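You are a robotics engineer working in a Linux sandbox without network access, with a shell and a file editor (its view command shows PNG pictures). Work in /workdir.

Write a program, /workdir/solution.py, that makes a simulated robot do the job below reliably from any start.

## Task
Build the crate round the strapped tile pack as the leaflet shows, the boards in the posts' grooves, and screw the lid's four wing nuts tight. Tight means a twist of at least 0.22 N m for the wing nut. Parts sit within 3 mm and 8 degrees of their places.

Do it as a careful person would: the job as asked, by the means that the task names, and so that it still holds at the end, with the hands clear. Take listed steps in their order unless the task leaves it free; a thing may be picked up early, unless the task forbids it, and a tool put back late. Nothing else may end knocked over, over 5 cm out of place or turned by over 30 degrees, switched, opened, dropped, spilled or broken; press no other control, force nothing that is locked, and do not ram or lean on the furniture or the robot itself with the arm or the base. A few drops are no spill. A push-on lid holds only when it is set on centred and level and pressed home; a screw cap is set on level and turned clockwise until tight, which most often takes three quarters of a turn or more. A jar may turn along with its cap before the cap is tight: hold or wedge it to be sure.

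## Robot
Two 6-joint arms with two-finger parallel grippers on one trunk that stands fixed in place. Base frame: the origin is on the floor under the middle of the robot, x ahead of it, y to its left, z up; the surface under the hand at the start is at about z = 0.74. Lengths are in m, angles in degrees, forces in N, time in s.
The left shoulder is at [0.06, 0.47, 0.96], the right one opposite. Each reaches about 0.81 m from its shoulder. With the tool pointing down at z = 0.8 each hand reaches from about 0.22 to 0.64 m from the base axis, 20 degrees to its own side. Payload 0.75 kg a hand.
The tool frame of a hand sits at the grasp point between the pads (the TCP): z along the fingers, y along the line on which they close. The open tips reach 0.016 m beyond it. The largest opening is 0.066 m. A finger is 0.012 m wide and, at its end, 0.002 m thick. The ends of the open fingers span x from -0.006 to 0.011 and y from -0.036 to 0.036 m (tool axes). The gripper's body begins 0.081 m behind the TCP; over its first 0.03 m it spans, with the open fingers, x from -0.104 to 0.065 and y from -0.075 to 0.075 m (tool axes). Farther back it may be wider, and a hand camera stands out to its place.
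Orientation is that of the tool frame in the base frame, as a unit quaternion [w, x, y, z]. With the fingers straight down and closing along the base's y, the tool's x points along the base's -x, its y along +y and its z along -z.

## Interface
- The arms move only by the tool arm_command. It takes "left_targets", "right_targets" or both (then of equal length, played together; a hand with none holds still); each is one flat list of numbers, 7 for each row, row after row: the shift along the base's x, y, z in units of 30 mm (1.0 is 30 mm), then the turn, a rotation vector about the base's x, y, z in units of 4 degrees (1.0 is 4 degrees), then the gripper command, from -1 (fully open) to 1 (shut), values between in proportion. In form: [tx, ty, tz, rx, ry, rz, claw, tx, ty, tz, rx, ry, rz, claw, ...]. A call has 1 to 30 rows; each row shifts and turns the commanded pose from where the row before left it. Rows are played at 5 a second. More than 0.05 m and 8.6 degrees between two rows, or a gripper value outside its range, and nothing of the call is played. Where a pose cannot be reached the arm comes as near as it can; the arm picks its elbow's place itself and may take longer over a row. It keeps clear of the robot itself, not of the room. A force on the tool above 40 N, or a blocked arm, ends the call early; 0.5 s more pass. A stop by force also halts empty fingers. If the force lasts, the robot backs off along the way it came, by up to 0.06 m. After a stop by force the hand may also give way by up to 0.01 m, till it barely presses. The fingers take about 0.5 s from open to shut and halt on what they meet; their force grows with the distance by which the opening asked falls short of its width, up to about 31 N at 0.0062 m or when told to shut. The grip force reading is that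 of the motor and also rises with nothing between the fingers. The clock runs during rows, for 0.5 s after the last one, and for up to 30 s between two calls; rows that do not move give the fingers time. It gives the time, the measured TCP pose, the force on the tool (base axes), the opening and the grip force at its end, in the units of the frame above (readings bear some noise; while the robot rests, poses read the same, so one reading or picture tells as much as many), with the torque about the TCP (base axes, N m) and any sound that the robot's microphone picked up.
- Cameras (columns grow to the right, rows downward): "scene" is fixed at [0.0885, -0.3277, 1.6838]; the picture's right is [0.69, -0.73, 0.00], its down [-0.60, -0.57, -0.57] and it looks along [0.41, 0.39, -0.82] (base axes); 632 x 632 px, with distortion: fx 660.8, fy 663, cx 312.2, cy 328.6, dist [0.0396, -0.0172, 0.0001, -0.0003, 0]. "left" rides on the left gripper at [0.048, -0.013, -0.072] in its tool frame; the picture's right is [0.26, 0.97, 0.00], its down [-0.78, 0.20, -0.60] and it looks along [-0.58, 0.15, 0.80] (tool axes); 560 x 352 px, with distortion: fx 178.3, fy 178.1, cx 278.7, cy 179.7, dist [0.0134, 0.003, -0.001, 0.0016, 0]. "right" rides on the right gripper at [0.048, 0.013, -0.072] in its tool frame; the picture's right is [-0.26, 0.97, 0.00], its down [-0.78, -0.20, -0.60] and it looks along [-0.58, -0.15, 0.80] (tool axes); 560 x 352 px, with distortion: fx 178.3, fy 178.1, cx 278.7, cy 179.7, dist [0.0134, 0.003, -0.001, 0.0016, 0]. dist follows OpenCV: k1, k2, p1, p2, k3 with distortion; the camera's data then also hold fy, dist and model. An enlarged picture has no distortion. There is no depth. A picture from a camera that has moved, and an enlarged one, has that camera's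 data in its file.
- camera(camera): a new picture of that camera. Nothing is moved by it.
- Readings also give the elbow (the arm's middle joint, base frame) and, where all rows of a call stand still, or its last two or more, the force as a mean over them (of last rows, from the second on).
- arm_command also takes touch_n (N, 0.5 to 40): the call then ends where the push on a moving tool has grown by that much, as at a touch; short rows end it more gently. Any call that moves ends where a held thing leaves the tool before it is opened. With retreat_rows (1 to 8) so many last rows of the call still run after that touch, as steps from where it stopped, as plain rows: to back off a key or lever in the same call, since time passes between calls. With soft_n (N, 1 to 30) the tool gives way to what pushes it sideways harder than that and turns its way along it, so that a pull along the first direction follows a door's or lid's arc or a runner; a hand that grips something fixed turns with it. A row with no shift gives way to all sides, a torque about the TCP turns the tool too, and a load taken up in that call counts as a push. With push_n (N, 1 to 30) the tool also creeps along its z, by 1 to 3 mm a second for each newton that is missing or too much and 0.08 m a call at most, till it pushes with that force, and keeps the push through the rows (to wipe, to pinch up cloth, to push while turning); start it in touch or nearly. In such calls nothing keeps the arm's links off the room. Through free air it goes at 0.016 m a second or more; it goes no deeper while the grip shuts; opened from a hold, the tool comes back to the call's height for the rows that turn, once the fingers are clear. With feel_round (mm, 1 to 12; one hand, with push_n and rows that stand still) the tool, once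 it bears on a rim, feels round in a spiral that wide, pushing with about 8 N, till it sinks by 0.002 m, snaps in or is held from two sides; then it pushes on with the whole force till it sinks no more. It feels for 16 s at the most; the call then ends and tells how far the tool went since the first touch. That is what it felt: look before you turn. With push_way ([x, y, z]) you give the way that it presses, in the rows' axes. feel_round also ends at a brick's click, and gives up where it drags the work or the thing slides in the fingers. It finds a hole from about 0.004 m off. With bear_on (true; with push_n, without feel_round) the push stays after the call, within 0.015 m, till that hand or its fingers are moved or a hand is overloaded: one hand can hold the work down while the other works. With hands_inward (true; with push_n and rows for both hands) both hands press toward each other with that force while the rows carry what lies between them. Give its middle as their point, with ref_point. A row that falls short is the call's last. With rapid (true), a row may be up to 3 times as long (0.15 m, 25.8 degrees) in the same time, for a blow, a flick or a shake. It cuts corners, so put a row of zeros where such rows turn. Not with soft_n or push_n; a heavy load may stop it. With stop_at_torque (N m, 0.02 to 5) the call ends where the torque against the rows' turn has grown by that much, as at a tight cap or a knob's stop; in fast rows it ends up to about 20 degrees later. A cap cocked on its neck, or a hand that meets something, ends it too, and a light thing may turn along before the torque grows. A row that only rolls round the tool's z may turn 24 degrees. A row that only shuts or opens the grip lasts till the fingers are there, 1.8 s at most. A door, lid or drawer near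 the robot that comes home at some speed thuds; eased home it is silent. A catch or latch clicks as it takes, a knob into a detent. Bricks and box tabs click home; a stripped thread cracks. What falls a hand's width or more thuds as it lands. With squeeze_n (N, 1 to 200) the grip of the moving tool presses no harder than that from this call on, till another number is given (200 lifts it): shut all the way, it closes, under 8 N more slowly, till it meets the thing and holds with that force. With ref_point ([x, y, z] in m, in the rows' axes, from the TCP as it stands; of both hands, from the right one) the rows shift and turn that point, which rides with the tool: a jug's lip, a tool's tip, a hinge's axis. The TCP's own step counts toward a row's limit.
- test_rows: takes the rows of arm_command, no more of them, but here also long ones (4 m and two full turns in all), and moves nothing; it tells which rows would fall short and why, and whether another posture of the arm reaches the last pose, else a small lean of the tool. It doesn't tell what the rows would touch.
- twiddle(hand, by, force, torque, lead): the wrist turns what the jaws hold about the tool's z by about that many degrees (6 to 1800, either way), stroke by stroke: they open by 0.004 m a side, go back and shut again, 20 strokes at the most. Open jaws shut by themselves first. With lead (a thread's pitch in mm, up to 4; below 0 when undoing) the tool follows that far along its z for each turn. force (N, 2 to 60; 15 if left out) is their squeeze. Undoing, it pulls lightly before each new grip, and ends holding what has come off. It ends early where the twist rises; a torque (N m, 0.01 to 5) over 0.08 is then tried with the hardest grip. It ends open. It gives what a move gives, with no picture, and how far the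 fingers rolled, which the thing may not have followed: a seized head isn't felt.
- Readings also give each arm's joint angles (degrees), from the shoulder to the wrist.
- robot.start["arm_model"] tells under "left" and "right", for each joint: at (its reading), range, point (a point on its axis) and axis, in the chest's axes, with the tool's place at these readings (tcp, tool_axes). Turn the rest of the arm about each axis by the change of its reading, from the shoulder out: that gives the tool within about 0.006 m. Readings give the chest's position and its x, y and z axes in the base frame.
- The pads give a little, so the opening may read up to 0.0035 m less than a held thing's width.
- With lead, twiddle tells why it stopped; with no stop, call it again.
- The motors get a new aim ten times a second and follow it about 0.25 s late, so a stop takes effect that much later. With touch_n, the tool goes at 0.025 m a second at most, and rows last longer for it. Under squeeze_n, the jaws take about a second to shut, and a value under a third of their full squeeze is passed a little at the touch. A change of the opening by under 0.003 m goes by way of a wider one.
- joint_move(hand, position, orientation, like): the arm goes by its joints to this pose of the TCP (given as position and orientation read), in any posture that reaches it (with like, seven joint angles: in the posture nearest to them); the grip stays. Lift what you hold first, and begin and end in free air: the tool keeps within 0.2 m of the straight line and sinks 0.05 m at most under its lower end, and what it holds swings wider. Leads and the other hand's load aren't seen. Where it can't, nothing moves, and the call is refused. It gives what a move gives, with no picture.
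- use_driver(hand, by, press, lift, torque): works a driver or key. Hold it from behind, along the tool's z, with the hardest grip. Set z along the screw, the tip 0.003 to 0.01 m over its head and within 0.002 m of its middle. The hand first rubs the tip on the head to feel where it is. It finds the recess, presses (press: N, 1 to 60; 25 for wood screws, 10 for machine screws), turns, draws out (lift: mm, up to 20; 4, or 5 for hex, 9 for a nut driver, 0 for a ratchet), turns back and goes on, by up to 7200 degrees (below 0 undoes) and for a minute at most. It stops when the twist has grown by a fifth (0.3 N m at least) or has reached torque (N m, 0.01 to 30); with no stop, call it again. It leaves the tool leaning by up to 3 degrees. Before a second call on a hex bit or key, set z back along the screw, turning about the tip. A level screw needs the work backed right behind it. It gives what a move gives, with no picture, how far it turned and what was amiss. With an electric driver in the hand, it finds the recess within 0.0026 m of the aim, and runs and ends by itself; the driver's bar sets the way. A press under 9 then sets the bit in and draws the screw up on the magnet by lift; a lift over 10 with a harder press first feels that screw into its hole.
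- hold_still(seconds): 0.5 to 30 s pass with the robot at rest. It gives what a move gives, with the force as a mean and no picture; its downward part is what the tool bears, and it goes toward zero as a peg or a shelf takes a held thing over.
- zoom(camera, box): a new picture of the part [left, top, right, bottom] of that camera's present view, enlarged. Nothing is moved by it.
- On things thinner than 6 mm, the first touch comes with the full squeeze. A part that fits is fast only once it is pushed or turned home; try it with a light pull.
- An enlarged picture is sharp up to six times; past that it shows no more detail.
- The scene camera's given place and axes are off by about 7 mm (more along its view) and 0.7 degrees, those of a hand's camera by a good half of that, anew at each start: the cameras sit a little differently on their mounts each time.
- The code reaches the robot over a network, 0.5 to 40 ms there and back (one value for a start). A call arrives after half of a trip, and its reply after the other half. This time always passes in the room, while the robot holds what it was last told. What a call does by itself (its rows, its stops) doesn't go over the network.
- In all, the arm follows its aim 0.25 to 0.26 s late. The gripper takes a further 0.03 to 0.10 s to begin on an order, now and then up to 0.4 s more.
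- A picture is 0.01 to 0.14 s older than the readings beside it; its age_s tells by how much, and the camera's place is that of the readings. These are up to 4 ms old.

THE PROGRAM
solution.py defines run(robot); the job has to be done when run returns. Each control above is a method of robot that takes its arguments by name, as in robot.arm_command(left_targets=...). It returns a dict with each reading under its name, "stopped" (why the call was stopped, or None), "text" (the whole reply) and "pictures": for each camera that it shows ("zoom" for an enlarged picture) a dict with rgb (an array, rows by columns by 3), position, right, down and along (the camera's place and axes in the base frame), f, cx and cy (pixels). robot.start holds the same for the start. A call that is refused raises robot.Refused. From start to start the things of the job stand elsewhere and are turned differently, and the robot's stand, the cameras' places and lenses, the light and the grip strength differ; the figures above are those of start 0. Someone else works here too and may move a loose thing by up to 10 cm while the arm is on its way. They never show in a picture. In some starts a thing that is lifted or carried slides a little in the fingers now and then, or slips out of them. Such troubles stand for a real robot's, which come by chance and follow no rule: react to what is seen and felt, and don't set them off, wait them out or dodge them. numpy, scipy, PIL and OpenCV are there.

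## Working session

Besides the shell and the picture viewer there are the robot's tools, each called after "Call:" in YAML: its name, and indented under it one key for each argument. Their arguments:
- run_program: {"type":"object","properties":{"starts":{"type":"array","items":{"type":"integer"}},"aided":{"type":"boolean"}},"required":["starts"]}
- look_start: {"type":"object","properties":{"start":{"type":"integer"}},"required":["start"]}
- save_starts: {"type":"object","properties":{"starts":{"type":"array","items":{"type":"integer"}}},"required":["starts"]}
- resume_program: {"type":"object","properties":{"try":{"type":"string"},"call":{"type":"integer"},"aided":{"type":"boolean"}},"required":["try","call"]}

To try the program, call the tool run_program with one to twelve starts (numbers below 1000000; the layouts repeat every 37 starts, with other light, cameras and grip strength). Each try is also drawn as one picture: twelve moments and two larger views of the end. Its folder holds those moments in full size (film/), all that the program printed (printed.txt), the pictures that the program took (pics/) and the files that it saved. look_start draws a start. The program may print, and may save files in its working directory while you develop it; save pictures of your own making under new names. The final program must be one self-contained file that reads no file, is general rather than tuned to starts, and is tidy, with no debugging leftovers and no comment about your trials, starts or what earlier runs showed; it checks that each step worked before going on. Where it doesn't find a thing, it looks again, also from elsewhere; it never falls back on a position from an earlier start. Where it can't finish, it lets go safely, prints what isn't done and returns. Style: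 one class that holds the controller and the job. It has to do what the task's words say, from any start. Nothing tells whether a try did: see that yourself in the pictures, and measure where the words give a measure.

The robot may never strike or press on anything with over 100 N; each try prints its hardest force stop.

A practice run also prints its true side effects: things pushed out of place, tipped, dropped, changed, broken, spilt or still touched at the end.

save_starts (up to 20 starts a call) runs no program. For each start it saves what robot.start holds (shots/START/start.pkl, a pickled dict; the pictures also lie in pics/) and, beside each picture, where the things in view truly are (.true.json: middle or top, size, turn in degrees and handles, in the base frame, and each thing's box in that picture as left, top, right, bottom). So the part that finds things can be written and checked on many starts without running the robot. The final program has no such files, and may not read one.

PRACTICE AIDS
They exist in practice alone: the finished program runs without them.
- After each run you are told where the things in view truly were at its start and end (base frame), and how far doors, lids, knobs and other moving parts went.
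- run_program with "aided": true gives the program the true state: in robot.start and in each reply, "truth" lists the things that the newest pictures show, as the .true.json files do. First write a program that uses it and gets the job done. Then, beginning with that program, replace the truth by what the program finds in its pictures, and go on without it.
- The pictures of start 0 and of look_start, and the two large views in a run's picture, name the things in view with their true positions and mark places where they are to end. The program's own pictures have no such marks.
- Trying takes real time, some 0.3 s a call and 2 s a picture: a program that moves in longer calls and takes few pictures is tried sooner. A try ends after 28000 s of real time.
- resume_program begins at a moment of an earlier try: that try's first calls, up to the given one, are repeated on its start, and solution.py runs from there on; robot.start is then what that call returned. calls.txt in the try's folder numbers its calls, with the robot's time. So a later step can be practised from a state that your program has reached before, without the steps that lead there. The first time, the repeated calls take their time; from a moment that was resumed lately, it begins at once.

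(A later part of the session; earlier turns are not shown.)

Call:
run_program:
  starts: [118,120,122,123,124,125,131,137,140,141,112,147]

```text
start 118: the program ran to its end; ended at 2091 s after 1427 calls; force stops 0; side effects: none; picture: runs/050_start118/film.png
truly, at the start (base frame, m): crate base middle [0.474, 0.024, 0.815], turned -86.0 degrees; strapped tile pack middle [0.455, 0.399, 0.79], turned 13.0 degrees; grooved post middle [0.342, 0.228, 0.792], turned 138.0 degrees; grooved post middle [0.311, -0.017, 0.792], turned -43.0 degrees; grooved post middle [0.674, 0.326, 0.792], turned -129.0 degrees; grooved post middle [0.422, 0.175, 0.792], turned 73.0 degrees; long side board middle [0.432, 0.284, 0.774], turned -83.0 degrees; long side board middle [0.472, 0.289, 0.774], turned -83.0 degrees; long side board middle [0.511, 0.294, 0.774], turned -83.0 degrees; long side board middle [0.551, 0.298, 0.774], turned -83.0 degrees; short side board middle [0.339, -0.24, 0.774], turned 14.0 degrees; short side board middle [0.329, -0.201, 0.774], turned 14.0 degrees; short side board middle [0.32, -0.162, 0.774], turned 14.0 degrees; short side board middle [0.31, -0.123, 0.774], turned 14.0 degrees; crate lid middle [0.493, -0.233, 0.756], turned -80.0 degrees; wing nut middle [0.657, -0.317, 0.75], turned 2.0 degrees
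truly, at the end (base frame, m): crate base middle [0.343, 0.024, 0.815], turned -96.0 degrees; strapped tile pack middle [0.343, 0.024, 0.818], turned 84.0 degrees; grooved post middle [0.296, 0.104, 0.82], turned -92.0 degrees; grooved post middle [0.281, -0.045, 0.82], turned -8.0 degrees; grooved post middle [0.389, -0.056, 0.82], turned 84.0 degrees; grooved post middle [0.405, 0.093, 0.82], turned 174.0 degrees; long side board middle [0.397, 0.018, 0.846], turned 84.0 degrees; long side board middle [0.289, 0.029, 0.846], turned 84.0 degrees; long side board middle [0.397, 0.017, 0.794], turned 84.0 degrees; long side board middle [0.289, 0.03, 0.794], turned 84.0 degrees; short side board middle [0.351, 0.099, 0.794], turned 174.0 degrees; short side board middle [0.335, -0.051, 0.794], turned -6.0 degrees; short side board middle [0.351, 0.099, 0.846], turned -6.0 degrees; crate lid middle [0.343, 0.023, 0.888], turned 84.0 degrees; wing nut middle [0.296, 0.104, 0.89], turned 134.0 degrees; wing nut middle [0.28, -0.045, 0.89], turned 80.0 degrees
1427 2091s seated 18 cpu 157

start 120: the program ran to its end; ended at 2005 s after 1335 calls; force stops 0; side effects: none; picture: runs/050_start120/film.png
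truly, at the start (base frame, m): crate base middle [0.471, 0.02, 0.815], turned 170.0 degrees; strapped tile pack middle [0.513, 0.382, 0.79], turned 5.0 degrees; grooved post middle [0.261, 0.045, 0.792], turned 46.0 degrees; grooved post middle [0.343, 0.346, 0.792], turned 138.0 degrees; grooved post middle [0.66, 0.288, 0.792], turned -168.0 degrees; grooved post middle [0.327, 0.159, 0.792], turned 84.0 degrees; long side board middle [0.404, 0.226, 0.774], turned -84.0 degrees; long side board middle [0.444, 0.23, 0.774], turned -84.0 degrees; long side board middle [0.483, 0.234, 0.774], turned -84.0 degrees; long side board middle [0.523, 0.238, 0.774], turned -84.0 degrees; short side board middle [0.304, -0.257, 0.774], turned -1.0 degrees; short side board middle [0.305, -0.217, 0.774], turned -1.0 degrees; short side board middle [0.306, -0.177, 0.774], turned -1.0 degrees; short side board middle [0.307, -0.137, 0.774], turned -1.0 degrees; crate lid middle [0.579, -0.359, 0.756], turned 175.0 degrees; wing nut middle [0.323, -0.475, 0.75], turned 88.0 degrees
truly, at the end (base frame, m): crate base middle [0.321, -0.001, 0.815], turned 178.0 degrees; grooved post middle [0.245, -0.054, 0.82], turned -1.0 degrees; grooved post middle [0.398, 0.051, 0.82], turned 179.0 degrees; grooved post middle [0.394, -0.059, 0.82], turned 89.0 degrees; grooved post middle [0.248, 0.056, 0.82], turned -94.0 degrees; long side board middle [0.323, 0.053, 0.794], turned 178.0 degrees; long side board middle [0.32, -0.057, 0.794], turned 178.0 degrees; long side board middle [0.32, -0.056, 0.846], turned 178.0 degrees; long side board middle [0.323, 0.053, 0.846], turned 178.0 degrees; short side board middle [0.396, -0.004, 0.846], turned -92.0 degrees; short side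 board middle [0.247, 0.001, 0.846], turned 89.0 degrees; short side board middle [0.247, 0.001, 0.794], turned 89.0 degrees; short side board middle [0.396, -0.003, 0.794], turned 88.0 degrees; crate lid middle [0.321, -0.002, 0.888], turned -2.0 degrees; wing nut middle [0.398, 0.051, 0.89], turned 175.0 degrees; wing nut middle [0.248, 0.056, 0.89], turned -70.0 degrees
1335 2005s seated 18 cpu 183

start 122: the program ran to its end; ended at 2200 s after 1466 calls; force stops 0; side effects: none; picture: runs/050_start122/film.png
truly, at the start (base frame, m): crate base middle [0.402, 0.054, 0.815], turned -39.0 degrees; strapped tile pack middle [0.529, 0.463, 0.79], turned 7.0 degrees; grooved post middle [0.653, 0.114, 0.792], turned 7.0 degrees; grooved post middle [0.663, 0.35, 0.792], turned -39.0 degrees; grooved post middle [0.319, 0.285, 0.792], turned 102.0 degrees; grooved post middle [0.307, 0.481, 0.792], turned 47.0 degrees; long side board middle [0.46, 0.298, 0.774], turned -65.0 degrees; long side board middle [0.496, 0.314, 0.774], turned -65.0 degrees; long side board middle [0.533, 0.331, 0.774], turned -65.0 degrees; long side board middle [0.569, 0.348, 0.774], turned -65.0 degrees; short side board middle [0.354, -0.253, 0.774], turned 3.0 degrees; short side board middle [0.352, -0.213, 0.774], turned 3.0 degrees; short side board middle [0.35, -0.173, 0.774], turned 3.0 degrees; short side board middle [0.348, -0.133, 0.774], turned 3.0 degrees; crate lid middle [0.526, -0.19, 0.756], turned -89.0 degrees; wing nut middle [0.41, -0.467, 0.75], turned -43.0 degrees
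truly, at the end (base frame, m): crate base middle [0.31, 0.059, 0.815], turned -78.0 degrees; strapped tile pack middle [0.311, 0.06, 0.818], turned -78.0 degrees; grooved post middle [0.38, -0.003, 0.82], turned 102.0 degrees; grooved post middle [0.273, -0.025, 0.82], turned 14.0 degrees; grooved post middle [0.348, 0.144, 0.82], turned -167.0 degrees; grooved post middle [0.241, 0.122, 0.82], turned -78.0 degrees; long side board middle [0.364, 0.07, 0.794], turned -78.0 degrees; long side board middle [0.256, 0.049, 0.794], turned -78.0 degrees; long side board middle [0.257, 0.049, 0.846], turned -78.0 degrees; long side board middle [0.364, 0.07, 0.846], turned 102.0 degrees; short side board middle [0.295, 0.132, 0.794], turned -168.0 degrees; short side board middle [0.295, 0.132, 0.846], turned 12.0 degrees; crate lid middle [0.311, 0.059, 0.888], turned 102.0 degrees; wing nut middle [0.273, -0.026, 0.89], turned 122.0 degrees; wing nut middle [0.241, 0.121, 0.89], turned -63.0 degrees; wing nut middle [0.348, 0.144, 0.89], turned -26.0 degrees
728 1026s TROUBLE the lid has slid in the fingers ['<lambda>', 'fill_seat', 'enter', 'insist_on_grip']
1249 1864s TROUBLE the nut does not get tight ['<lambda>', 'fill_seat', 'tighten', 'run_down']
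1258 1876s TROUBLE the crate is not where it was ['<lambda>', 'fill_seat', 'tighten', 'measure', 'lose']
1466 2200s seated 18 cpu 175

start 123: the program ran to its end; ended at 1947 s after 1347 calls; force stops 0; side effects: none; picture: runs/050_start123/film.png
truly, at the start (base frame, m): crate base middle [0.37, 0.118, 0.815], turned 148.0 degrees; strapped tile pack middle [0.406, 0.474, 0.79], turned -30.0 degrees; grooved post middle [0.279, 0.336, 0.792], turned 93.0 degrees; grooved post middle [0.662, 0.362, 0.792], turned 84.0 degrees; grooved post middle [0.546, 0.12, 0.792], turned -59.0 degrees; grooved post middle [0.277, 0.543, 0.792], turned -81.0 degrees; long side board middle [0.356, 0.322, 0.774], turned -85.0 degrees; long side board middle [0.395, 0.326, 0.774], turned -85.0 degrees; long side board middle [0.435, 0.329, 0.774], turned -85.0 degrees; long side board middle [0.475, 0.333, 0.774], turned -85.0 degrees; short side board middle [0.303, -0.235, 0.774], turned 0.0 degrees; short side board middle [0.302, -0.195, 0.774], turned 0.0 degrees; short side board middle [0.302, -0.155, 0.774], turned 0.0 degrees; short side board middle [0.302, -0.115, 0.774], turned 0.0 degrees; crate lid middle [0.471, -0.162, 0.756], turned -93.0 degrees; wing nut middle [0.29, -0.411, 0.75], turned -14.0 degrees
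truly, at the end (base frame, m): crate base middle [0.289, 0.034, 0.815], turned 89.0 degrees; strapped tile pack middle [0.289, 0.034, 0.818], turned -91.0 degrees; grooved post middle [0.236, 0.109, 0.82], turned -95.0 degrees; grooved post middle [0.342, -0.042, 0.82], turned 90.0 degrees; grooved post middle [0.233, -0.04, 0.82], turned 1.0 degrees; grooved post middle [0.346, 0.108, 0.82], turned 179.0 degrees; long side board middle [0.234, 0.034, 0.846], turned 89.0 degrees; long side board middle [0.344, 0.033, 0.846], turned 88.0 degrees; long side board middle [0.234, 0.035, 0.794], turned 89.0 degrees; long side board middle [0.344, 0.034, 0.794], turned 88.0 degrees; short side board middle [0.288, -0.041, 0.846], turned -1.0 degrees; short side board middle [0.291, 0.108, 0.794], turned 0.0 degrees; short side board middle [0.288, -0.041, 0.794], turned -1.0 degrees; crate lid middle [0.29, 0.033, 0.888], turned 89.0 degrees; wing nut middle [0.346, 0.108, 0.89], turned 147.0 degrees; wing nut middle [0.343, -0.042, 0.89], turned -115.0 degrees
1347 1946s seated 18 cpu 157

start 124: the program ran to its end; ended at 186 s after 131 calls; force stops 0; side effects: none; picture: runs/050_start124/film.png
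truly, at the start (base frame, m): crate base middle [0.329, 0.063, 0.815], turned -2.0 degrees; strapped tile pack middle [0.473, 0.458, 0.79], turned 27.0 degrees; grooved post middle [0.271, 0.513, 0.792], turned 171.0 degrees; grooved post middle [0.544, 0.117, 0.792], turned -75.0 degrees; grooved post middle [0.603, 0.518, 0.792], turned -11.0 degrees; grooved post middle [0.337, 0.328, 0.792], turned 61.0 degrees; long side board middle [0.416, 0.316, 0.774], turned -89.0 degrees; long side board middle [0.456, 0.317, 0.774], turned -89.0 degrees; long side board middle [0.496, 0.318, 0.774], turned -89.0 degrees; long side board middle [0.536, 0.319, 0.774], turned -89.0 degrees; short side board middle [0.291, -0.231, 0.774], turned 4.0 degrees; short side board middle [0.288, -0.191, 0.774], turned 4.0 degrees; short side board middle [0.286, -0.151, 0.774], turned 4.0 degrees; short side board middle [0.283, -0.111, 0.774], turned 4.0 degrees; crate lid middle [0.482, -0.165, 0.756], turned -95.0 degrees; wing nut middle [0.602, -0.218, 0.75], turned -70.0 degrees
truly, at the end (base frame, m): crate base middle [0.329, 0.063, 0.815], turned -2.0 degrees; strapped tile pack middle [0.473, 0.458, 0.79], turned 27.0 degrees; grooved post middle [0.271, 0.513, 0.792], turned 171.0 degrees; grooved post middle [0.544, 0.117, 0.792], turned -75.0 degrees; grooved post middle [0.603, 0.518, 0.792], turned -11.0 degrees; grooved post middle [0.337, 0.328, 0.792], turned 61.0 degrees; long side board middle [0.416, 0.316, 0.774], turned -89.0 degrees; long side board middle [0.456, 0.317, 0.774], turned -89.0 degrees; long side board middle [0.496, 0.318, 0.774], turned -89.0 degrees; long side board middle [0.536, 0.319, 0.774], turned -89.0 degrees; short side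 board middle [0.291, -0.231, 0.774], turned 4.0 degrees; short side board middle [0.288, -0.191, 0.774], turned 4.0 degrees; short side board middle [0.286, -0.151, 0.774], turned 4.0 degrees; short side board middle [0.454, -0.399, 0.766], turned 179.0 degrees; crate lid middle [0.482, -0.165, 0.756], turned -95.0 degrees; wing nut middle [0.602, -0.218, 0.75], turned -70.0 degrees
128 165s TROUBLE there is no way to bring the next part into reach ['bring_base', 'relay']
128 165s TROUBLE there is no way to bring the next part into reach ['bring_base', 'relay']
128 165s TROUBLE there is no way to bring the next part into reach ['bring_base', 'relay']
128 165s TROUBLE there is no way to bring the next part into reach ['bring_base', 'relay']
128 165s TROUBLE there is no way to bring the next part into reach ['bring_base', 'relay']
Not done: the tile pack, the posts, the lower boards, the upper boards, the lid, the wing nuts, because there is no way to bring the next part into reach.
131 186s seated 0 cpu 41

start 125: the program ran to its end; ended at 1997 s after 1355 calls; force stops 0; side effects: none; picture: runs/050_start125/film.png
truly, at the start (base frame, m): crate base middle [0.556, 0.111, 0.815], turned 94.0 degrees; strapped tile pack middle [0.558, 0.531, 0.79], turned -30.0 degrees; grooved post middle [0.374, 0.357, 0.792], turned -50.0 degrees; grooved post middle [0.429, 0.507, 0.792], turned 178.0 degrees; grooved post middle [0.313, 0.263, 0.792], turned 11.0 degrees; grooved post middle [0.419, 0.68, 0.792], turned 14.0 degrees; long side board middle [0.481, 0.362, 0.774], turned -121.0 degrees; long side board middle [0.515, 0.341, 0.774], turned -121.0 degrees; long side board middle [0.549, 0.321, 0.774], turned -121.0 degrees; long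 side board middle [0.584, 0.3, 0.774], turned -121.0 degrees; short side board middle [0.297, -0.166, 0.774], turned -23.0 degrees; short side board middle [0.313, -0.13, 0.774], turned -23.0 degrees; short side board middle [0.329, -0.093, 0.774], turned -23.0 degrees; short side board middle [0.344, -0.056, 0.774], turned -23.0 degrees; crate lid middle [0.509, -0.136, 0.756], turned -1.0 degrees; wing nut middle [0.704, -0.268, 0.75], turned -20.0 degrees
truly, at the end (base frame, m): crate base middle [0.318, 0.126, 0.815], turned 89.0 degrees; strapped tile pack middle [0.317, 0.126, 0.818], turned 89.0 degrees; grooved post middle [0.264, 0.202, 0.82], turned -89.0 degrees; grooved post middle [0.262, 0.052, 0.82], turned -2.0 degrees; grooved post middle [0.373, 0.201, 0.82], turned 178.0 degrees; grooved post middle [0.371, 0.051, 0.82], turned 89.0 degrees; long side board middle [0.372, 0.127, 0.846], turned 89.0 degrees; long side board middle [0.263, 0.128, 0.794], turned 89.0 degrees; long side board middle [0.372, 0.126, 0.794], turned 89.0 degrees; long side board middle [0.263, 0.127, 0.846], turned 89.0 degrees; short side board middle [0.319, 0.202, 0.846], turned -1.0 degrees; short side board middle [0.316, 0.052, 0.794], turned 0.0 degrees; short side board middle [0.318, 0.202, 0.794], turned 179.0 degrees; crate lid middle [0.318, 0.127, 0.888], turned 89.0 degrees; wing nut middle [0.264, 0.202, 0.89], turned 144.0 degrees; wing nut middle [0.374, 0.201, 0.89], turned 157.0 degrees
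1355 1997s seated 18 cpu 155

start 131: the program ran to its end; ended at 1002 s after 721 calls; force stops 0; side effects: none; picture: runs/050_start131/film.png
truly, at the start (base frame, m): crate base middle [0.483, -0.06, 0.815], turned 6.0 degrees; strapped tile pack middle [0.581, 0.302, 0.79], turned 23.0 degrees; grooved post middle [0.377, 0.278, 0.792], turned 2.0 degrees; grooved post middle [0.637, 0.056, 0.792], turned 41.0 degrees; grooved post middle [0.295, 0.004, 0.792], turned 78.0 degrees; grooved post middle [0.457, 0.369, 0.792], turned -123.0 degrees; long side board middle [0.414, 0.166, 0.774], turned -91.0 degrees; long side board middle [0.454, 0.165, 0.774], turned -91.0 degrees; long side board middle [0.494, 0.164, 0.774], turned -91.0 degrees; long side board middle [0.534, 0.163, 0.774], turned -91.0 degrees; short side board middle [0.295, -0.308, 0.774], turned -21.0 degrees; short side board middle [0.309, -0.271, 0.774], turned -21.0 degrees; short side board middle [0.323, -0.233, 0.774], turned -21.0 degrees; short side board middle [0.337, -0.196, 0.774], turned -21.0 degrees; crate lid middle [0.654, -0.356, 0.756], turned -176.0 degrees; wing nut middle [0.449, -0.214, 0.75], turned -135.0 degrees
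truly, at the end (base frame, m): crate base middle [0.324, -0.008, 0.815], turned 1.0 degrees; strapped tile pack middle [0.324, -0.009, 0.818], turned 1.0 degrees; grooved post middle [0.249, 0.046, 0.82], turned -87.0 degrees; grooved post middle [0.4, -0.063, 0.82], turned 91.0 degrees; grooved post middle [0.25, -0.065, 0.82], turned 0.0 degrees; grooved post middle [0.398, 0.047, 0.82], turned 176.0 degrees; long side board middle [0.31, 0.221, 0.766], turned 89.0 degrees; long side board middle [0.412, 0.371, 0.766], turned -30.0 degrees; long side board middle [0.494, 0.164, 0.774], turned -91.0 degrees; long side board middle [0.534, 0.163, 0.774], turned -91.0 degrees; short side board middle [0.294, -0.309, 0.774], turned -21.0 degrees; short side board middle [0.309, -0.271, 0.774], turned -21.0 degrees; short side board middle [0.398, -0.008, 0.794], turned -89.0 degrees; short side board middle [0.25, -0.009, 0.794], turned 90.0 degrees; crate lid middle [0.654, -0.356, 0.756], turned -176.0 degrees; wing nut middle [0.449, -0.214, 0.75], turned -135.0 degrees
482 638s TROUBLE the long board does not sit in its place ['<lambda>', 'fill_seat', 'let_down', 'take_back']
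537 723s TROUBLE the long board does not sit in its place ['<lambda>', 'fill_seat', 'let_down', 'take_back']
591 804s TROUBLE the long board does not sit in its place ['<lambda>', 'fill_seat', 'let_down', 'take_back']
652 889s TROUBLE the long board does not sit in its place ['<lambda>', 'fill_seat', 'let_down', 'take_back']
707 974s TROUBLE the long board does not sit in its place ['<lambda>', 'fill_seat', 'let_down', 'take_back']
Not done: the lower boards, the upper boards, the lid, the wing nuts, because the long board does not sit in its place.
721 1002s seated 7 cpu 119

start 137: the program ran to its end; ended at 1884 s after 1324 calls; force stops 0; side effects: none; picture: runs/050_start137/film.png
truly, at the start (base frame, m): crate base middle [0.507, -0.04, 0.815], turned 26.0 degrees; strapped tile pack middle [0.588, 0.297, 0.79], turned -21.0 degrees; grooved post middle [0.285, 0.246, 0.792], turned -133.0 degrees; grooved post middle [0.268, -0.008, 0.792], turned 109.0 degrees; grooved post middle [0.34, 0.031, 0.792], turned -127.0 degrees; grooved post middle [0.345, 0.319, 0.792], turned 154.0 degrees; long side board middle [0.407, 0.161, 0.774], turned -91.0 degrees; long side board middle [0.447, 0.16, 0.774], turned -91.0 degrees; long side board middle [0.487, 0.16, 0.774], turned -91.0 degrees; long side board middle [0.527, 0.159, 0.774], turned -91.0 degrees; short side board middle [0.367, -0.316, 0.774], turned 34.0 degrees; short side board middle [0.344, -0.283, 0.774], turned 34.0 degrees; short side board middle [0.322, -0.25, 0.774], turned 34.0 degrees; short side board middle [0.3, -0.216, 0.774], turned 34.0 degrees; crate lid middle [0.522, -0.268, 0.756], turned -88.0 degrees; wing nut middle [0.446, -0.469, 0.75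], turned 113.0 degrees
truly, at the end (base frame, m): crate base middle [0.294, -0.027, 0.815], turned 88.0 degrees; strapped tile pack middle [0.295, -0.027, 0.818], turned -92.0 degrees; grooved post middle [0.346, -0.104, 0.82], turned 88.0 degrees; grooved post middle [0.242, 0.049, 0.82], turned -96.0 degrees; grooved post middle [0.351, 0.046, 0.82], turned 177.0 degrees; grooved post middle [0.237, -0.101, 0.82], turned -2.0 degrees; long side board middle [0.239, -0.025, 0.794], turned -92.0 degrees; long side board middle [0.349, -0.029, 0.794], turned 88.0 degrees; long side board middle [0.239, -0.025, 0.846], turned -92.0 degrees; long side board middle [0.349, -0.029, 0.846], turned -92.0 degrees; short side board middle [0.297, 0.047, 0.846], turned 179.0 degrees; short side board middle [0.292, -0.102, 0.846], turned -2.0 degrees; short side board middle [0.297, 0.047, 0.794], turned 179.0 degrees; short side board middle [0.291, -0.102, 0.794], turned -2.0 degrees; crate lid middle [0.294, -0.028, 0.888], turned 88.0 degrees; wing nut middle [0.347, -0.104, 0.89], turned -112.0 degrees
1324 1884s seated 18 cpu 165

start 140: the program ran to its end; ended at 2138 s after 1437 calls; force stops 0; side effects: none; picture: runs/050_start140/film.png
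truly, at the start (base frame, m): crate base middle [0.328, -0.117, 0.815], turned 73.0 degrees; strapped tile pack middle [0.459, 0.303, 0.79], turned 8.0 degrees; grooved post middle [0.354, 0.328, 0.792], turned 0.0 degrees; grooved post middle [0.223, 0.165, 0.792], turned -106.0 degrees; grooved post middle [0.383, 0.25, 0.792], turned -169.0 degrees; grooved post middle [0.476, -0.002, 0.792], turned -156.0 degrees; long side board middle [0.299, 0.107, 0.774], turned -81.0 degrees; long side board middle [0.339, 0.113, 0.774], turned -81.0 degrees; long side board middle [0.378, 0.119, 0.774], turned -81.0 degrees; long side board middle [0.418, 0.126, 0.774], turned -81.0 degrees; short side board middle [0.395, -0.408, 0.774], turned 19.0 degrees; short side board middle [0.382, -0.37, 0.774], turned 19.0 degrees; short side board middle [0.369, -0.332, 0.774], turned 19.0 degrees; short side board middle [0.356, -0.294, 0.774], turned 19.0 degrees; crate lid middle [0.576, -0.496, 0.756], turned 88.0 degrees; wing nut middle [0.595, -0.256, 0.75], turned 103.0 degrees
truly, at the end (base frame, m): crate base middle [0.326, -0.119, 0.815], turned 72.0 degrees; strapped tile pack middle [0.326, -0.12, 0.818], turned -108.0 degrees; grooved post middle [0.355, -0.207, 0.82], turned 76.0 degrees; grooved post middle [0.251, -0.174, 0.82], turned -16.0 degrees; grooved post middle [0.297, -0.032, 0.82], turned -103.0 degrees; grooved post middle [0.402, -0.066, 0.82], turned 163.0 degrees; long side board middle [0.378, -0.136, 0.846], turned 71.0 degrees; long side board middle [0.274, -0.103, 0.846], turned -109.0 degrees; long side board middle [0.275, -0.103, 0.794], turned -109.0 degrees; long side board middle [0.378, -0.136, 0.794], turned 71.0 degrees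; short side board middle [0.303, -0.191, 0.794], turned -19.0 degrees; short side board middle [0.303, -0.191, 0.846], turned 162.0 degrees; crate lid middle [0.327, -0.12, 0.888], turned -108.0 degrees; wing nut middle [0.297, -0.031, 0.89], turned 93.0 degrees; wing nut middle [0.251, -0.174, 0.89], turned -75.0 degrees; wing nut middle [0.401, -0.065, 0.89], turned -85.0 degrees
1437 2138s seated 18 cpu 189

start 141: the program ran to its end; ended at 1910 s after 1317 calls; force stops 0; side effects: none; picture: runs/050_start141/film.png
truly, at the start (base frame, m): crate base middle [0.573, -0.012, 0.815], turned -80.0 degrees; strapped tile pack middle [0.594, 0.428, 0.79], turned 23.0 degrees; grooved post middle [0.356, 0.191, 0.792], turned 10.0 degrees; grooved post middle [0.303, 0.046, 0.792], turned 86.0 degrees; grooved post middle [0.432, 0.119, 0.792], turned 2.0 degrees; grooved post middle [0.429, 0.45, 0.792], turned -174.0 degrees; long side board middle [0.573, 0.238, 0.774], turned -72.0 degrees; long side board middle [0.611, 0.25, 0.774], turned -72.0 degrees; long side board middle [0.649, 0.263, 0.774], turned -72.0 degrees; long side board middle [0.687, 0.275, 0.774], turned -72.0 degrees; short side board middle [0.361, -0.322, 0.774], turned 2.0 degrees; short side board middle [0.36, -0.282, 0.774], turned 2.0 degrees; short side board middle [0.358, -0.242, 0.774], turned 2.0 degrees; short side board middle [0.357, -0.202, 0.774], turned 2.0 degrees; crate lid middle [0.516, -0.315, 0.756], turned 94.0 degrees; wing nut middle [0.626, -0.172, 0.75], turned -124.0 degrees
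truly, at the end (base frame, m): crate base middle [0.364, -0.005, 0.815], turned -92.0 degrees; strapped tile pack middle [0.364, -0.005, 0.818], turned -92.0 degrees; grooved post middle [0.312, 0.072, 0.82], turned -95.0 degrees; grooved post middle [0.306, -0.077, 0.82], turned -2.0 degrees; grooved post middle [0.421, 0.069, 0.82], turned 179.0 degrees; grooved post middle [0.416, -0.081, 0.82], turned 88.0 degrees; long side board middle [0.419, -0.006, 0.846], turned -92.0 degrees; short side board middle [0.366, 0.069, 0.794], turned 179.0 degrees; short side board middle [0.361, -0.08, 0.794], turned -2.0 degrees; crate lid middle [0.364, -0.005, 0.888], turned -92.0 degrees; wing nut middle [0.421, 0.069, 0.89], turned -37.0 degrees; wing nut middle [0.416, -0.081, 0.89], turned -86.0 degrees; wing nut middle [0.306, -0.078, 0.89], turned 114.0 degrees; wing nut middle [0.311, 0.072, 0.89], turned -51.0 degrees; board holder middle [0.359, -0.263, 0.751], turned 3.0 degrees
761 1028s TROUBLE the nut is not where it was ['<lambda>', 'fill_seat', 'pick', 'grasp', 'refit', 'lose']
1317 1910s seated 18 cpu 156

start 112: the program ran to its end; ended at 2081 s after 1384 calls; force stops 0; side effects: none; picture: runs/050_start112/film.png
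truly, at the start (base frame, m): crate base middle [0.324, 0.136, 0.815], turned -166.0 degrees; strapped tile pack middle [0.514, 0.493, 0.79], turned 8.0 degrees; grooved post middle [0.636, 0.379, 0.792], turned 47.0 degrees; grooved post middle [0.483, 0.117, 0.792], turned -117.0 degrees; grooved post middle [0.575, 0.407, 0.792], turned 120.0 degrees; grooved post middle [0.36, 0.355, 0.792], turned 12.0 degrees; long side board middle [0.424, 0.331, 0.774], turned -110.0 degrees; long side board middle [0.462, 0.317, 0.774], turned -110.0 degrees; long side board middle [0.499, 0.304, 0.774], turned -110.0 degrees; long side board middle [0.537, 0.29, 0.774], turned -110.0 degrees; short side board middle [0.272, -0.179, 0.774], turned -12.0 degrees; short side board middle [0.28, -0.139, 0.774], turned -12.0 degrees; short side board middle [0.288, -0.1, 0.774], turned -12.0 degrees; short side board middle [0.296, -0.061, 0.774], turned -12.0 degrees; crate lid middle [0.579, -0.32, 0.756], turned -8.0 degrees; wing nut middle [0.513, -0.177, 0.75], turned 19.0 degrees
truly, at the end (base frame, m): crate base middle [0.322, 0.137, 0.815], turned -166.0 degrees; strapped tile pack middle [0.321, 0.137, 0.818], turned 14.0 degrees; grooved post middle [0.237, 0.172, 0.82], turned -74.0 degrees; grooved post middle [0.381, 0.208, 0.82], turned -166.0 degrees; grooved post middle [0.262, 0.066, 0.82], turned 15.0 degrees; grooved post middle [0.407, 0.102, 0.82], turned 99.0 degrees; long side board middle [0.334, 0.084, 0.794], turned -165.0 degrees; long side board middle [0.309, 0.19, 0.794], turned -166.0 degrees; long side board middle [0.309, 0.19, 0.846], turned -166.0 degrees; long side board middle [0.334, 0.084, 0.846], turned -165.0 degrees; crate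 lid middle [0.321, 0.137, 0.888], turned 14.0 degrees; wing nut middle [0.381, 0.209, 0.89], turned 158.0 degrees; wing nut middle [0.236, 0.172, 0.89], turned -52.0 degrees; wing nut middle [0.408, 0.102, 0.89], turned -41.0 degrees; wing nut middle [0.262, 0.066, 0.89], turned 127.0 degrees; board holder middle [0.478, 0.311, 0.751], turned -111.0 degrees
1384 2081s seated 18 cpu 189

start 147: the program ran to its end; ended at 555 s after 400 calls; force stops 0; side effects: cr base on the floor; cr post2 on the floor; picture: runs/050_start147/film.png
truly, at the start (base frame, m): crate base middle [0.526, -0.048, 0.815], turned 178.0 degrees; strapped tile pack middle [0.675, 0.414, 0.79], turned -18.0 degrees; grooved post middle [0.554, 0.396, 0.792], turned 87.0 degrees; grooved post middle [0.492, 0.412, 0.792], turned -105.0 degrees; grooved post middle [0.459, 0.22, 0.792], turned -107.0 degrees; grooved post middle [0.437, 0.098, 0.792], turned 162.0 degrees; long side board middle [0.528, 0.155, 0.774], turned -104.0 degrees; long side board middle [0.567, 0.146, 0.774], turned -104.0 degrees; long side board middle [0.606, 0.136, 0.774], turned -104.0 degrees; long side board middle [0.645, 0.127, 0.774], turned -104.0 degrees; short side board middle [0.459, -0.307, 0.774], turned 8.0 degrees; short side board middle [0.454, -0.267, 0.774], turned 8.0 degrees; short side board middle [0.448, -0.228, 0.774], turned 8.0 degrees; short side board middle [0.442, -0.188, 0.774], turned 8.0 degrees; crate lid middle [0.615, -0.245, 0.756], turned -90.0 degrees; wing nut middle [0.502, -0.495, 0.75], turned -130.0 degrees
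truly, at the end (base frame, m): crate base middle [0.591, 0.195, 0.075], turned 35.0 degrees; strapped tile pack middle [0.675, 0.414, 0.79], turned -18.0 degrees; grooved post middle [0.554, 0.396, 0.792], turned 87.0 degrees; grooved post middle [0.422, 0.418, 0.755], turned -94.0 degrees; grooved post middle [0.303, 0.28, 0.015], turned -73.0 degrees; grooved post middle [0.583, 0.294, 0.792], turned 146.0 degrees; long side board middle [0.423, 0.495, 0.744], turned -157.0 degrees; long side board middle [0.581, 0.225, 0.759], turned -133.0 degrees; long side board middle [0.605, 0.149, 0.774], turned -112.0 degrees; long side board middle [0.642, 0.133, 0.774], turned -112.0 degrees; short side board middle [0.459, -0.307, 0.774], turned 8.0 degrees; short side board middle [0.454, -0.267, 0.774], turned 8.0 degrees; short side board middle [0.448, -0.228, 0.774], turned 8.0 degrees; short side board middle [0.442, -0.188, 0.774], turned 8.0 degrees; crate lid middle [0.615, -0.245, 0.756], turned -90.0 degrees; wing nut middle [0.502, -0.495, 0.75], turned -130.0 degrees
219 228s TROUBLE not all parts are to be seen: short board ['survey']
321 371s TROUBLE the base is not where it was ['bring_base', 'slide_base', 'grasp', 'refit', 'lose']
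341 418s TROUBLE the crate is not to be seen ['find_crate']
362 463s TROUBLE the crate is not to be seen ['find_crate']
380 506s TROUBLE the crate is not to be seen ['find_crate']
398 548s TROUBLE the crate is not to be seen ['find_crate']
Not done: the tile pack, the posts, the lower boards, the upper boards, the lid, the wing nuts, because the crate is not to be seen.
400 555s seated 0 cpu 58
```

```bash
cd /workdir/runs/050_start147; grep -v " over " log.txt | cut -c1-190 | head -120
```

```text
23 37s left 10 err max 3.6
45 74s right 10 err max 4.0
49 77s stock pack [607.8 409.7  44.1] wide 0.36/0.03 close 0.24/0.01 n 0.67
50 77s stock post [ 461.2  226.5 -106.2] wide 0.81/0.73 close 0.85/0.78 n 0.36
51 77s stock post [553.9 403.9  86.9] wide 0.74/0.69 close 0.75/0.70 n 0.50
52 77s stock post [ 491.3  418.9 -103.7] wide 0.71/0.64 close 0.68/0.62 n 0.56
53 77s stock long board [569.9 153.9  77.1] wide 0.52/0.24 close 0.40/0.29 n 0.59
54 77s stock long board [531.  162.6  77. ] wide 0.49/0.24 close 0.35/0.24 n 0.60
55 77s stock short board [613.4 164.3  77.1] wide 0.47/0.02 close 0.38/0.00 n 0.55
56 77s stock short board [517.4  64.7  -1.1] wide 0.33/0.01 close 0.26/0.04 n 0.61
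57 77s stock nut [455.7 191.1 -16.4] wide 0.34/0.10 close 0.33/0.01 n 0.28
58 77s stock nut [699.4 463.4  71.2] wide 0.29/0.05 close 0.23/0.01 n 0.89
59 77s stock nut [580.1 451.6  -2.7] wide 0.34/0.05 close 0.29/0.00 n 0.18
62 82s stock nut [335.2  56.6 -86.5] wide 0.30/0.03 close 0.14/0.00 n 0.74
65 85s stock post [440.8 104.5 163. ] wide 0.62/0.59 close 0.64/0.62 n 0.67
66 85s stock short board [496.1 126.3  59.2] wide 0.25/0.01 close 0.14/0.00 n 0.42
67 85s stock nut [253.   57.1 -89.3] wide 0.29/0.06 close 0.27/0.04 n 0.84
68 85s stock nut [494.2  86.6   5.2] wide 0.28/0.00 close 0.00/0.00 n 0.35
71 89s stock long board [647.1 135.6  77.1] wide 0.69/0.53 close 0.57/0.42 n 0.59
72 89s stock long board [608.7 144.4  76.9] wide 0.64/0.44 close 0.51/0.36 n 0.59
73 89s stock short board [475.7  53.1  -1.2] wide 0.25/0.01 close 0.16/0.00 n 0.59
74 89s stock nut [450.7  74.1 -17. ] wide 0.37/0.02 close 0.33/0.00 n 0.40
75 89s stock nut [499.6 243.1  72.6] wide 0.24/0.01 close 0.25/0.05 n 0.36
76 89s stock nut [ 537.9 -183.4  -47.6] wide 0.22/0.00 close 0.13/0.00 n 0.12
79 93s stock nut [777.2 436.8  48.6] wide 0.32/0.06 close 0.12/0.02 n 0.83
80 93s stock nut [713.5 409.7  21.1] wide 0.24/0.01 close 0.17/0.01 n 0.72
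83 96s stock pack [675.5 424.  -16.9] wide 0.57/0.44 close 0.51/0.27 n 0.67
84 96s stock nut [752.  397.4 -38.1] wide 0.43/0.00 close 0.39/0.00 n 0.14
87 99s stock nut [491.  384.5 -13.8] wide 0.37/0.22 close 0.24/0.04 n 0.39
90 102s stock short board [368.5 655.3   0.5] wide 0.34/0.00 close 0.27/0.00 n 0.63
91 102s stock short board [371.2 680.6   0.7] wide 0.28/0.00 close 0.22/0.00 n 0.50
92 102s stock nut [308.7 514.3  -0.8] wide 0.29/0.05 close 0.14/0.02 n 0.96
95 105s stock short board [295.6 781.8  62.6] wide 0.28/0.00 close 0.28/0.00 n 0.64
99 111s stock short board [ 469.5 -302.7    8.8] wide 0.59/0.00 close 0.47/0.00 n 0.40
100 111s stock short board [ 450.6 -183.1    8.8] wide 0.55/0.00 close 0.40/0.00 n 0.46
101 111s stock short board [ 456.6 -223.     8.8] wide 0.53/0.00 close 0.45/0.00 n 0.46
102 111s stock short board [ 463.2 -260.8    8.7] wide 0.48/0.00 close 0.44/0.00 n 0.40
103 111s stock short board [ 536.4 -139.5   -1.4] wide 0.29/0.00 close 0.24/0.00 n 0.62
104 111s stock lid [ 623.4 -238.6  -89.3] wide 0.71/0.65 close 0.80/0.73 n 0.70
105 111s stock nut [ 514.3 -490.5   51.1] wide 0.39/0.04 close 0.36/0.27 n 0.95
106 111s stock nut [ 579.3 -452.   -91.1] wide 0.29/0.21 close 0.31/0.23 n 0.95
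109 114s stock short board [ 468.5 -301.6    8.8] wide 0.48/0.28 close 0.43/0.34 n 0.59
110 114s stock short board [ 448.3 -223.4    8.7] wide 0.46/0.00 close 0.36/0.00 n 0.49
111 114s stock short board [ 453.1 -263.7    8.7] wide 0.37/0.04 close 0.27/0.02 n 0.63
112 114s stock nut [ 422.5 -374.9  -25.3] wide 0.40/0.37 close 0.40/0.33 n 0.95
113 114s stock nut [ 304.5 -151.8  -89.2] wide 0.24/0.06 close 0.13/0.01 n 0.95
116 117s stock short board [ 450.1 -183.3    8.9] wide 0.50/0.38 close 0.43/0.32 n 0.63
117 117s stock short board [414.4 -65.9 -91.5] wide 0.28/0.00 close 0.14/0.00 n 0.58
118 117s stock nut [253.5 -59.9 -89.1] wide 0.31/0.07 close 0.27/0.04 n 0.84
121 119s stock short board [ 491.  -127.1   -1. ] wide 0.25/0.01 close 0.23/0.01 n 0.63
122 119s stock short board [441.6 172.9  83. ] wide 0.30/0.00 close 0.18/0.00 n 0.21
125 122s stock short board [ 769.1 -102.3  -76.6] wide 0.27/0.00 close 0.20/0.00 n 0.63
126 122s stock nut [ 745.2 -284.5  -58.6] wide 0.34/0.22 close 0.35/0.27 n 0.94
129 125s stock short board [ 630.5 -350.8    0.7] wide 0.26/0.00 close 0.21/0.00 n 0.42
145 143s stock short board [531.   61.3  -1.1] wide 0.33/0.00 close 0.28/0.00 n 0.63
154 163s stock short board [ 463.  -262.1    9. ] wide 0.54/0.00 close 0.48/0.00 n 0.41
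155 163s stock short board [ 463.7 -221.5    8.8] wide 0.30/0.00 close 0.28/0.00 n 0.45
158 165s stock short board [ 445.5 -264.5    8.8] wide 0.29/0.06 close 0.25/0.01 n 0.63
161 168s stock short board [ 455.2 -221.3    8.9] wide 0.64/0.45 close 0.55/0.45 n 0.63
162 168s stock short board [408.9 -67.6 -91.2] wide 0.34/0.00 close 0.29/0.00 n 0.58
163 168s stock short board [ 554.7 -126.7    0.9] wide 0.27/0.03 close 0.19/0.01 n 0.54
166 170s stock short board [ 519.8 -250.3  -89.1] wide 0.29/0.00 close 0.20/0.00 n 0.57
184 192s stock short board [406.4  -7.1  89. ] wide 0.33/0.00 close 0.23/0.00 n 0.58
189 196s stock short board [573.8  53.3  -1. ] wide 0.27/0.00 close 0.21/0.00 n 0.38
198 206s stock short board [432.5 777.4 -88.9] wide 0.35/0.00 close 0.41/0.00 n 0.64
199 206s stock short board [484.1 690.4   0.6] wide 0.33/0.00 close 0.29/0.00 n 0.63
205 213s stock short board [ 461.7 -262.     8.8] wide 0.49/0.06 close 0.49/0.14 n 0.40
216 223s stock short board [ 613.  -358.     0.7] wide 0.27/0.00 close 0.14/0.00 n 0.60
219 228s TROUBLE not all parts are to be seen: short board ['survey']
222 231s stock short board [519.3  63.7  -1.1] wide 0.33/0.00 close 0.29/0.00 n 0.61
227 235s stock short board [492.3 124.9  55.7] wide 0.23/0.00 close 0.15/0.00 n 0.39
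230 237s stock short board [478.6  52.7  -1.3] wide 0.25/0.00 close 0.17/0.00 n 0.59
239 246s stock short board [367.7 653.3   0.6] wide 0.29/0.00 close 0.25/0.00 n 0.63
240 246s stock short board [370.4 679.2   0.7] wide 0.27/0.00 close 0.23/0.00 n 0.46
243 248s stock short board [293.5 778.7  62.7] wide 0.27/0.00 close 0.22/0.00 n 0.58
247 254s stock short board [ 463.5 -260.6    8.7] wide 0.48/0.00 close 0.44/0.00 n 0.40
248 254s stock short board [ 536.5 -139.3   -1.4] wide 0.28/0.00 close 0.24/0.00 n 0.61
251 256s stock short board [ 462.  -262.1    8.8] wide 0.52/0.21 close 0.46/0.39 n 0.63
254 263s front 0.33599999999999997
254 263s STATION [531.7 -41.7  -1.3] [401.7 198.3 -91.3] cost 8.3 ['post', 'post'] [((-0.075, 0.055), '0.5'), ((0.075, -0.055), '1.0')] front 0.336
254 263s RELAY post left tilt 0 [440.8 104.5] [586. 300.] cost 1.3
256 268s refit post [-0.4  1.   0.8][-0.   0.1  0.1] 0.79/0.67/201
260 273s refit post [ 0.1 -0.3 -0.7][-0.1  0.   0.1] 0.77/0.66/199
261 276s grasp [ 0.4 -0.6 -0.1]
262 276s shut 28.8
264 278s grip left [-0.3  0.3  1.9][ 0.1  0.3 -0.2] 0.78/0.50/155
266 283s grip left [-0.3  0.  -0. ][-0.   0.3 -0.2] 0.76/0.53/155
272 292s refit post [-0.2 -0.1  1.6][-0.   0.1 -0.4] 0.81/0.66/198
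272 292s RELAY post left tilt 0 [461.2 226.5] [411. 375.] cost 1.6
275 296s refit post [0.4 0.3 0.4][-0.   0.1 -0.4] 0.85/0.73/183
279 301s refit post [-0.3  0.5  0.3][0.1 0.1 0.1] 0.84/0.72/190
280 303s grasp [-0.3 -0.1 -1.1]
281 305s shut 28.9
283 307s grip left [0.1 0.1 0.9][ 0.1  0.1 -0. ] 0.79/0.40/155
285 312s grip left [-0.  0. -0.][ 0.  0. -0.] 0.83/0.51/154
291 321s refit post [-0.  -0.2  1.5][ 0.1  0.1 -0.1] 0.85/0.71/187
291 321s RELAY long board left tilt 0 [531.  162.6] [436. 475.] cost 2.2
294 328s refit long board [-0.2  0.6 -0.2][ 1.7 -0.2 -0.1] 0.49/0.00/276
298 333s refit long board [ 1.   0.3 -0.5][ 0.  -0.   0.1] 0.48/0.00/243
299 335s grasp [ 0.3 -0.  -0.6]
300 336s shut 6.8
302 338s grip left [-0.3  0.3  2.1][-0.1  0.6 -0. ] 0.49/0.00/93
305 345s grip left [-0.2  0.2  0.3][-0.   0.4 -0.1] 0.50/0.00/93
311 353s refit long board [-0.2 -0.   0.1][ 0.2  0.1 -0.4] 0.48/0.00/272
315 365s refit base [-0.3  0.1  0.2][ 0.1  0.1 -0. ] 0.65/0.61/1063
318 368s refit base [ 0.   0.5 -0.3][ 0.2  0.1 -0. ] 0.61/0.59/1025
319 370s grasp [ 0.6 -0.7  0.2]
320 371s shut 7.
321 371s refit base [ 1.2 -1.2  0.2][ 0.2 -0.1  1. ] 0.74/0.00/135
321 371s TROUBLE the base is not where it was ['bring_base', 'slide_base', 'grasp', 'refit', 'lose']
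341 418s TROUBLE the crate is not to be seen ['find_crate']
342 422s stopped stopped in row 16 (left hand): the held thing left the tool; the commanded pose is now the measured one
362 463s TROUBLE the crate is not to be seen ['find_crate']
380 506s TROUBLE the crate is not to be seen ['find_crate']
398 548s TROUBLE the crate is not to be seen ['find_crate']
400 555s seated 0 cpu 58
```

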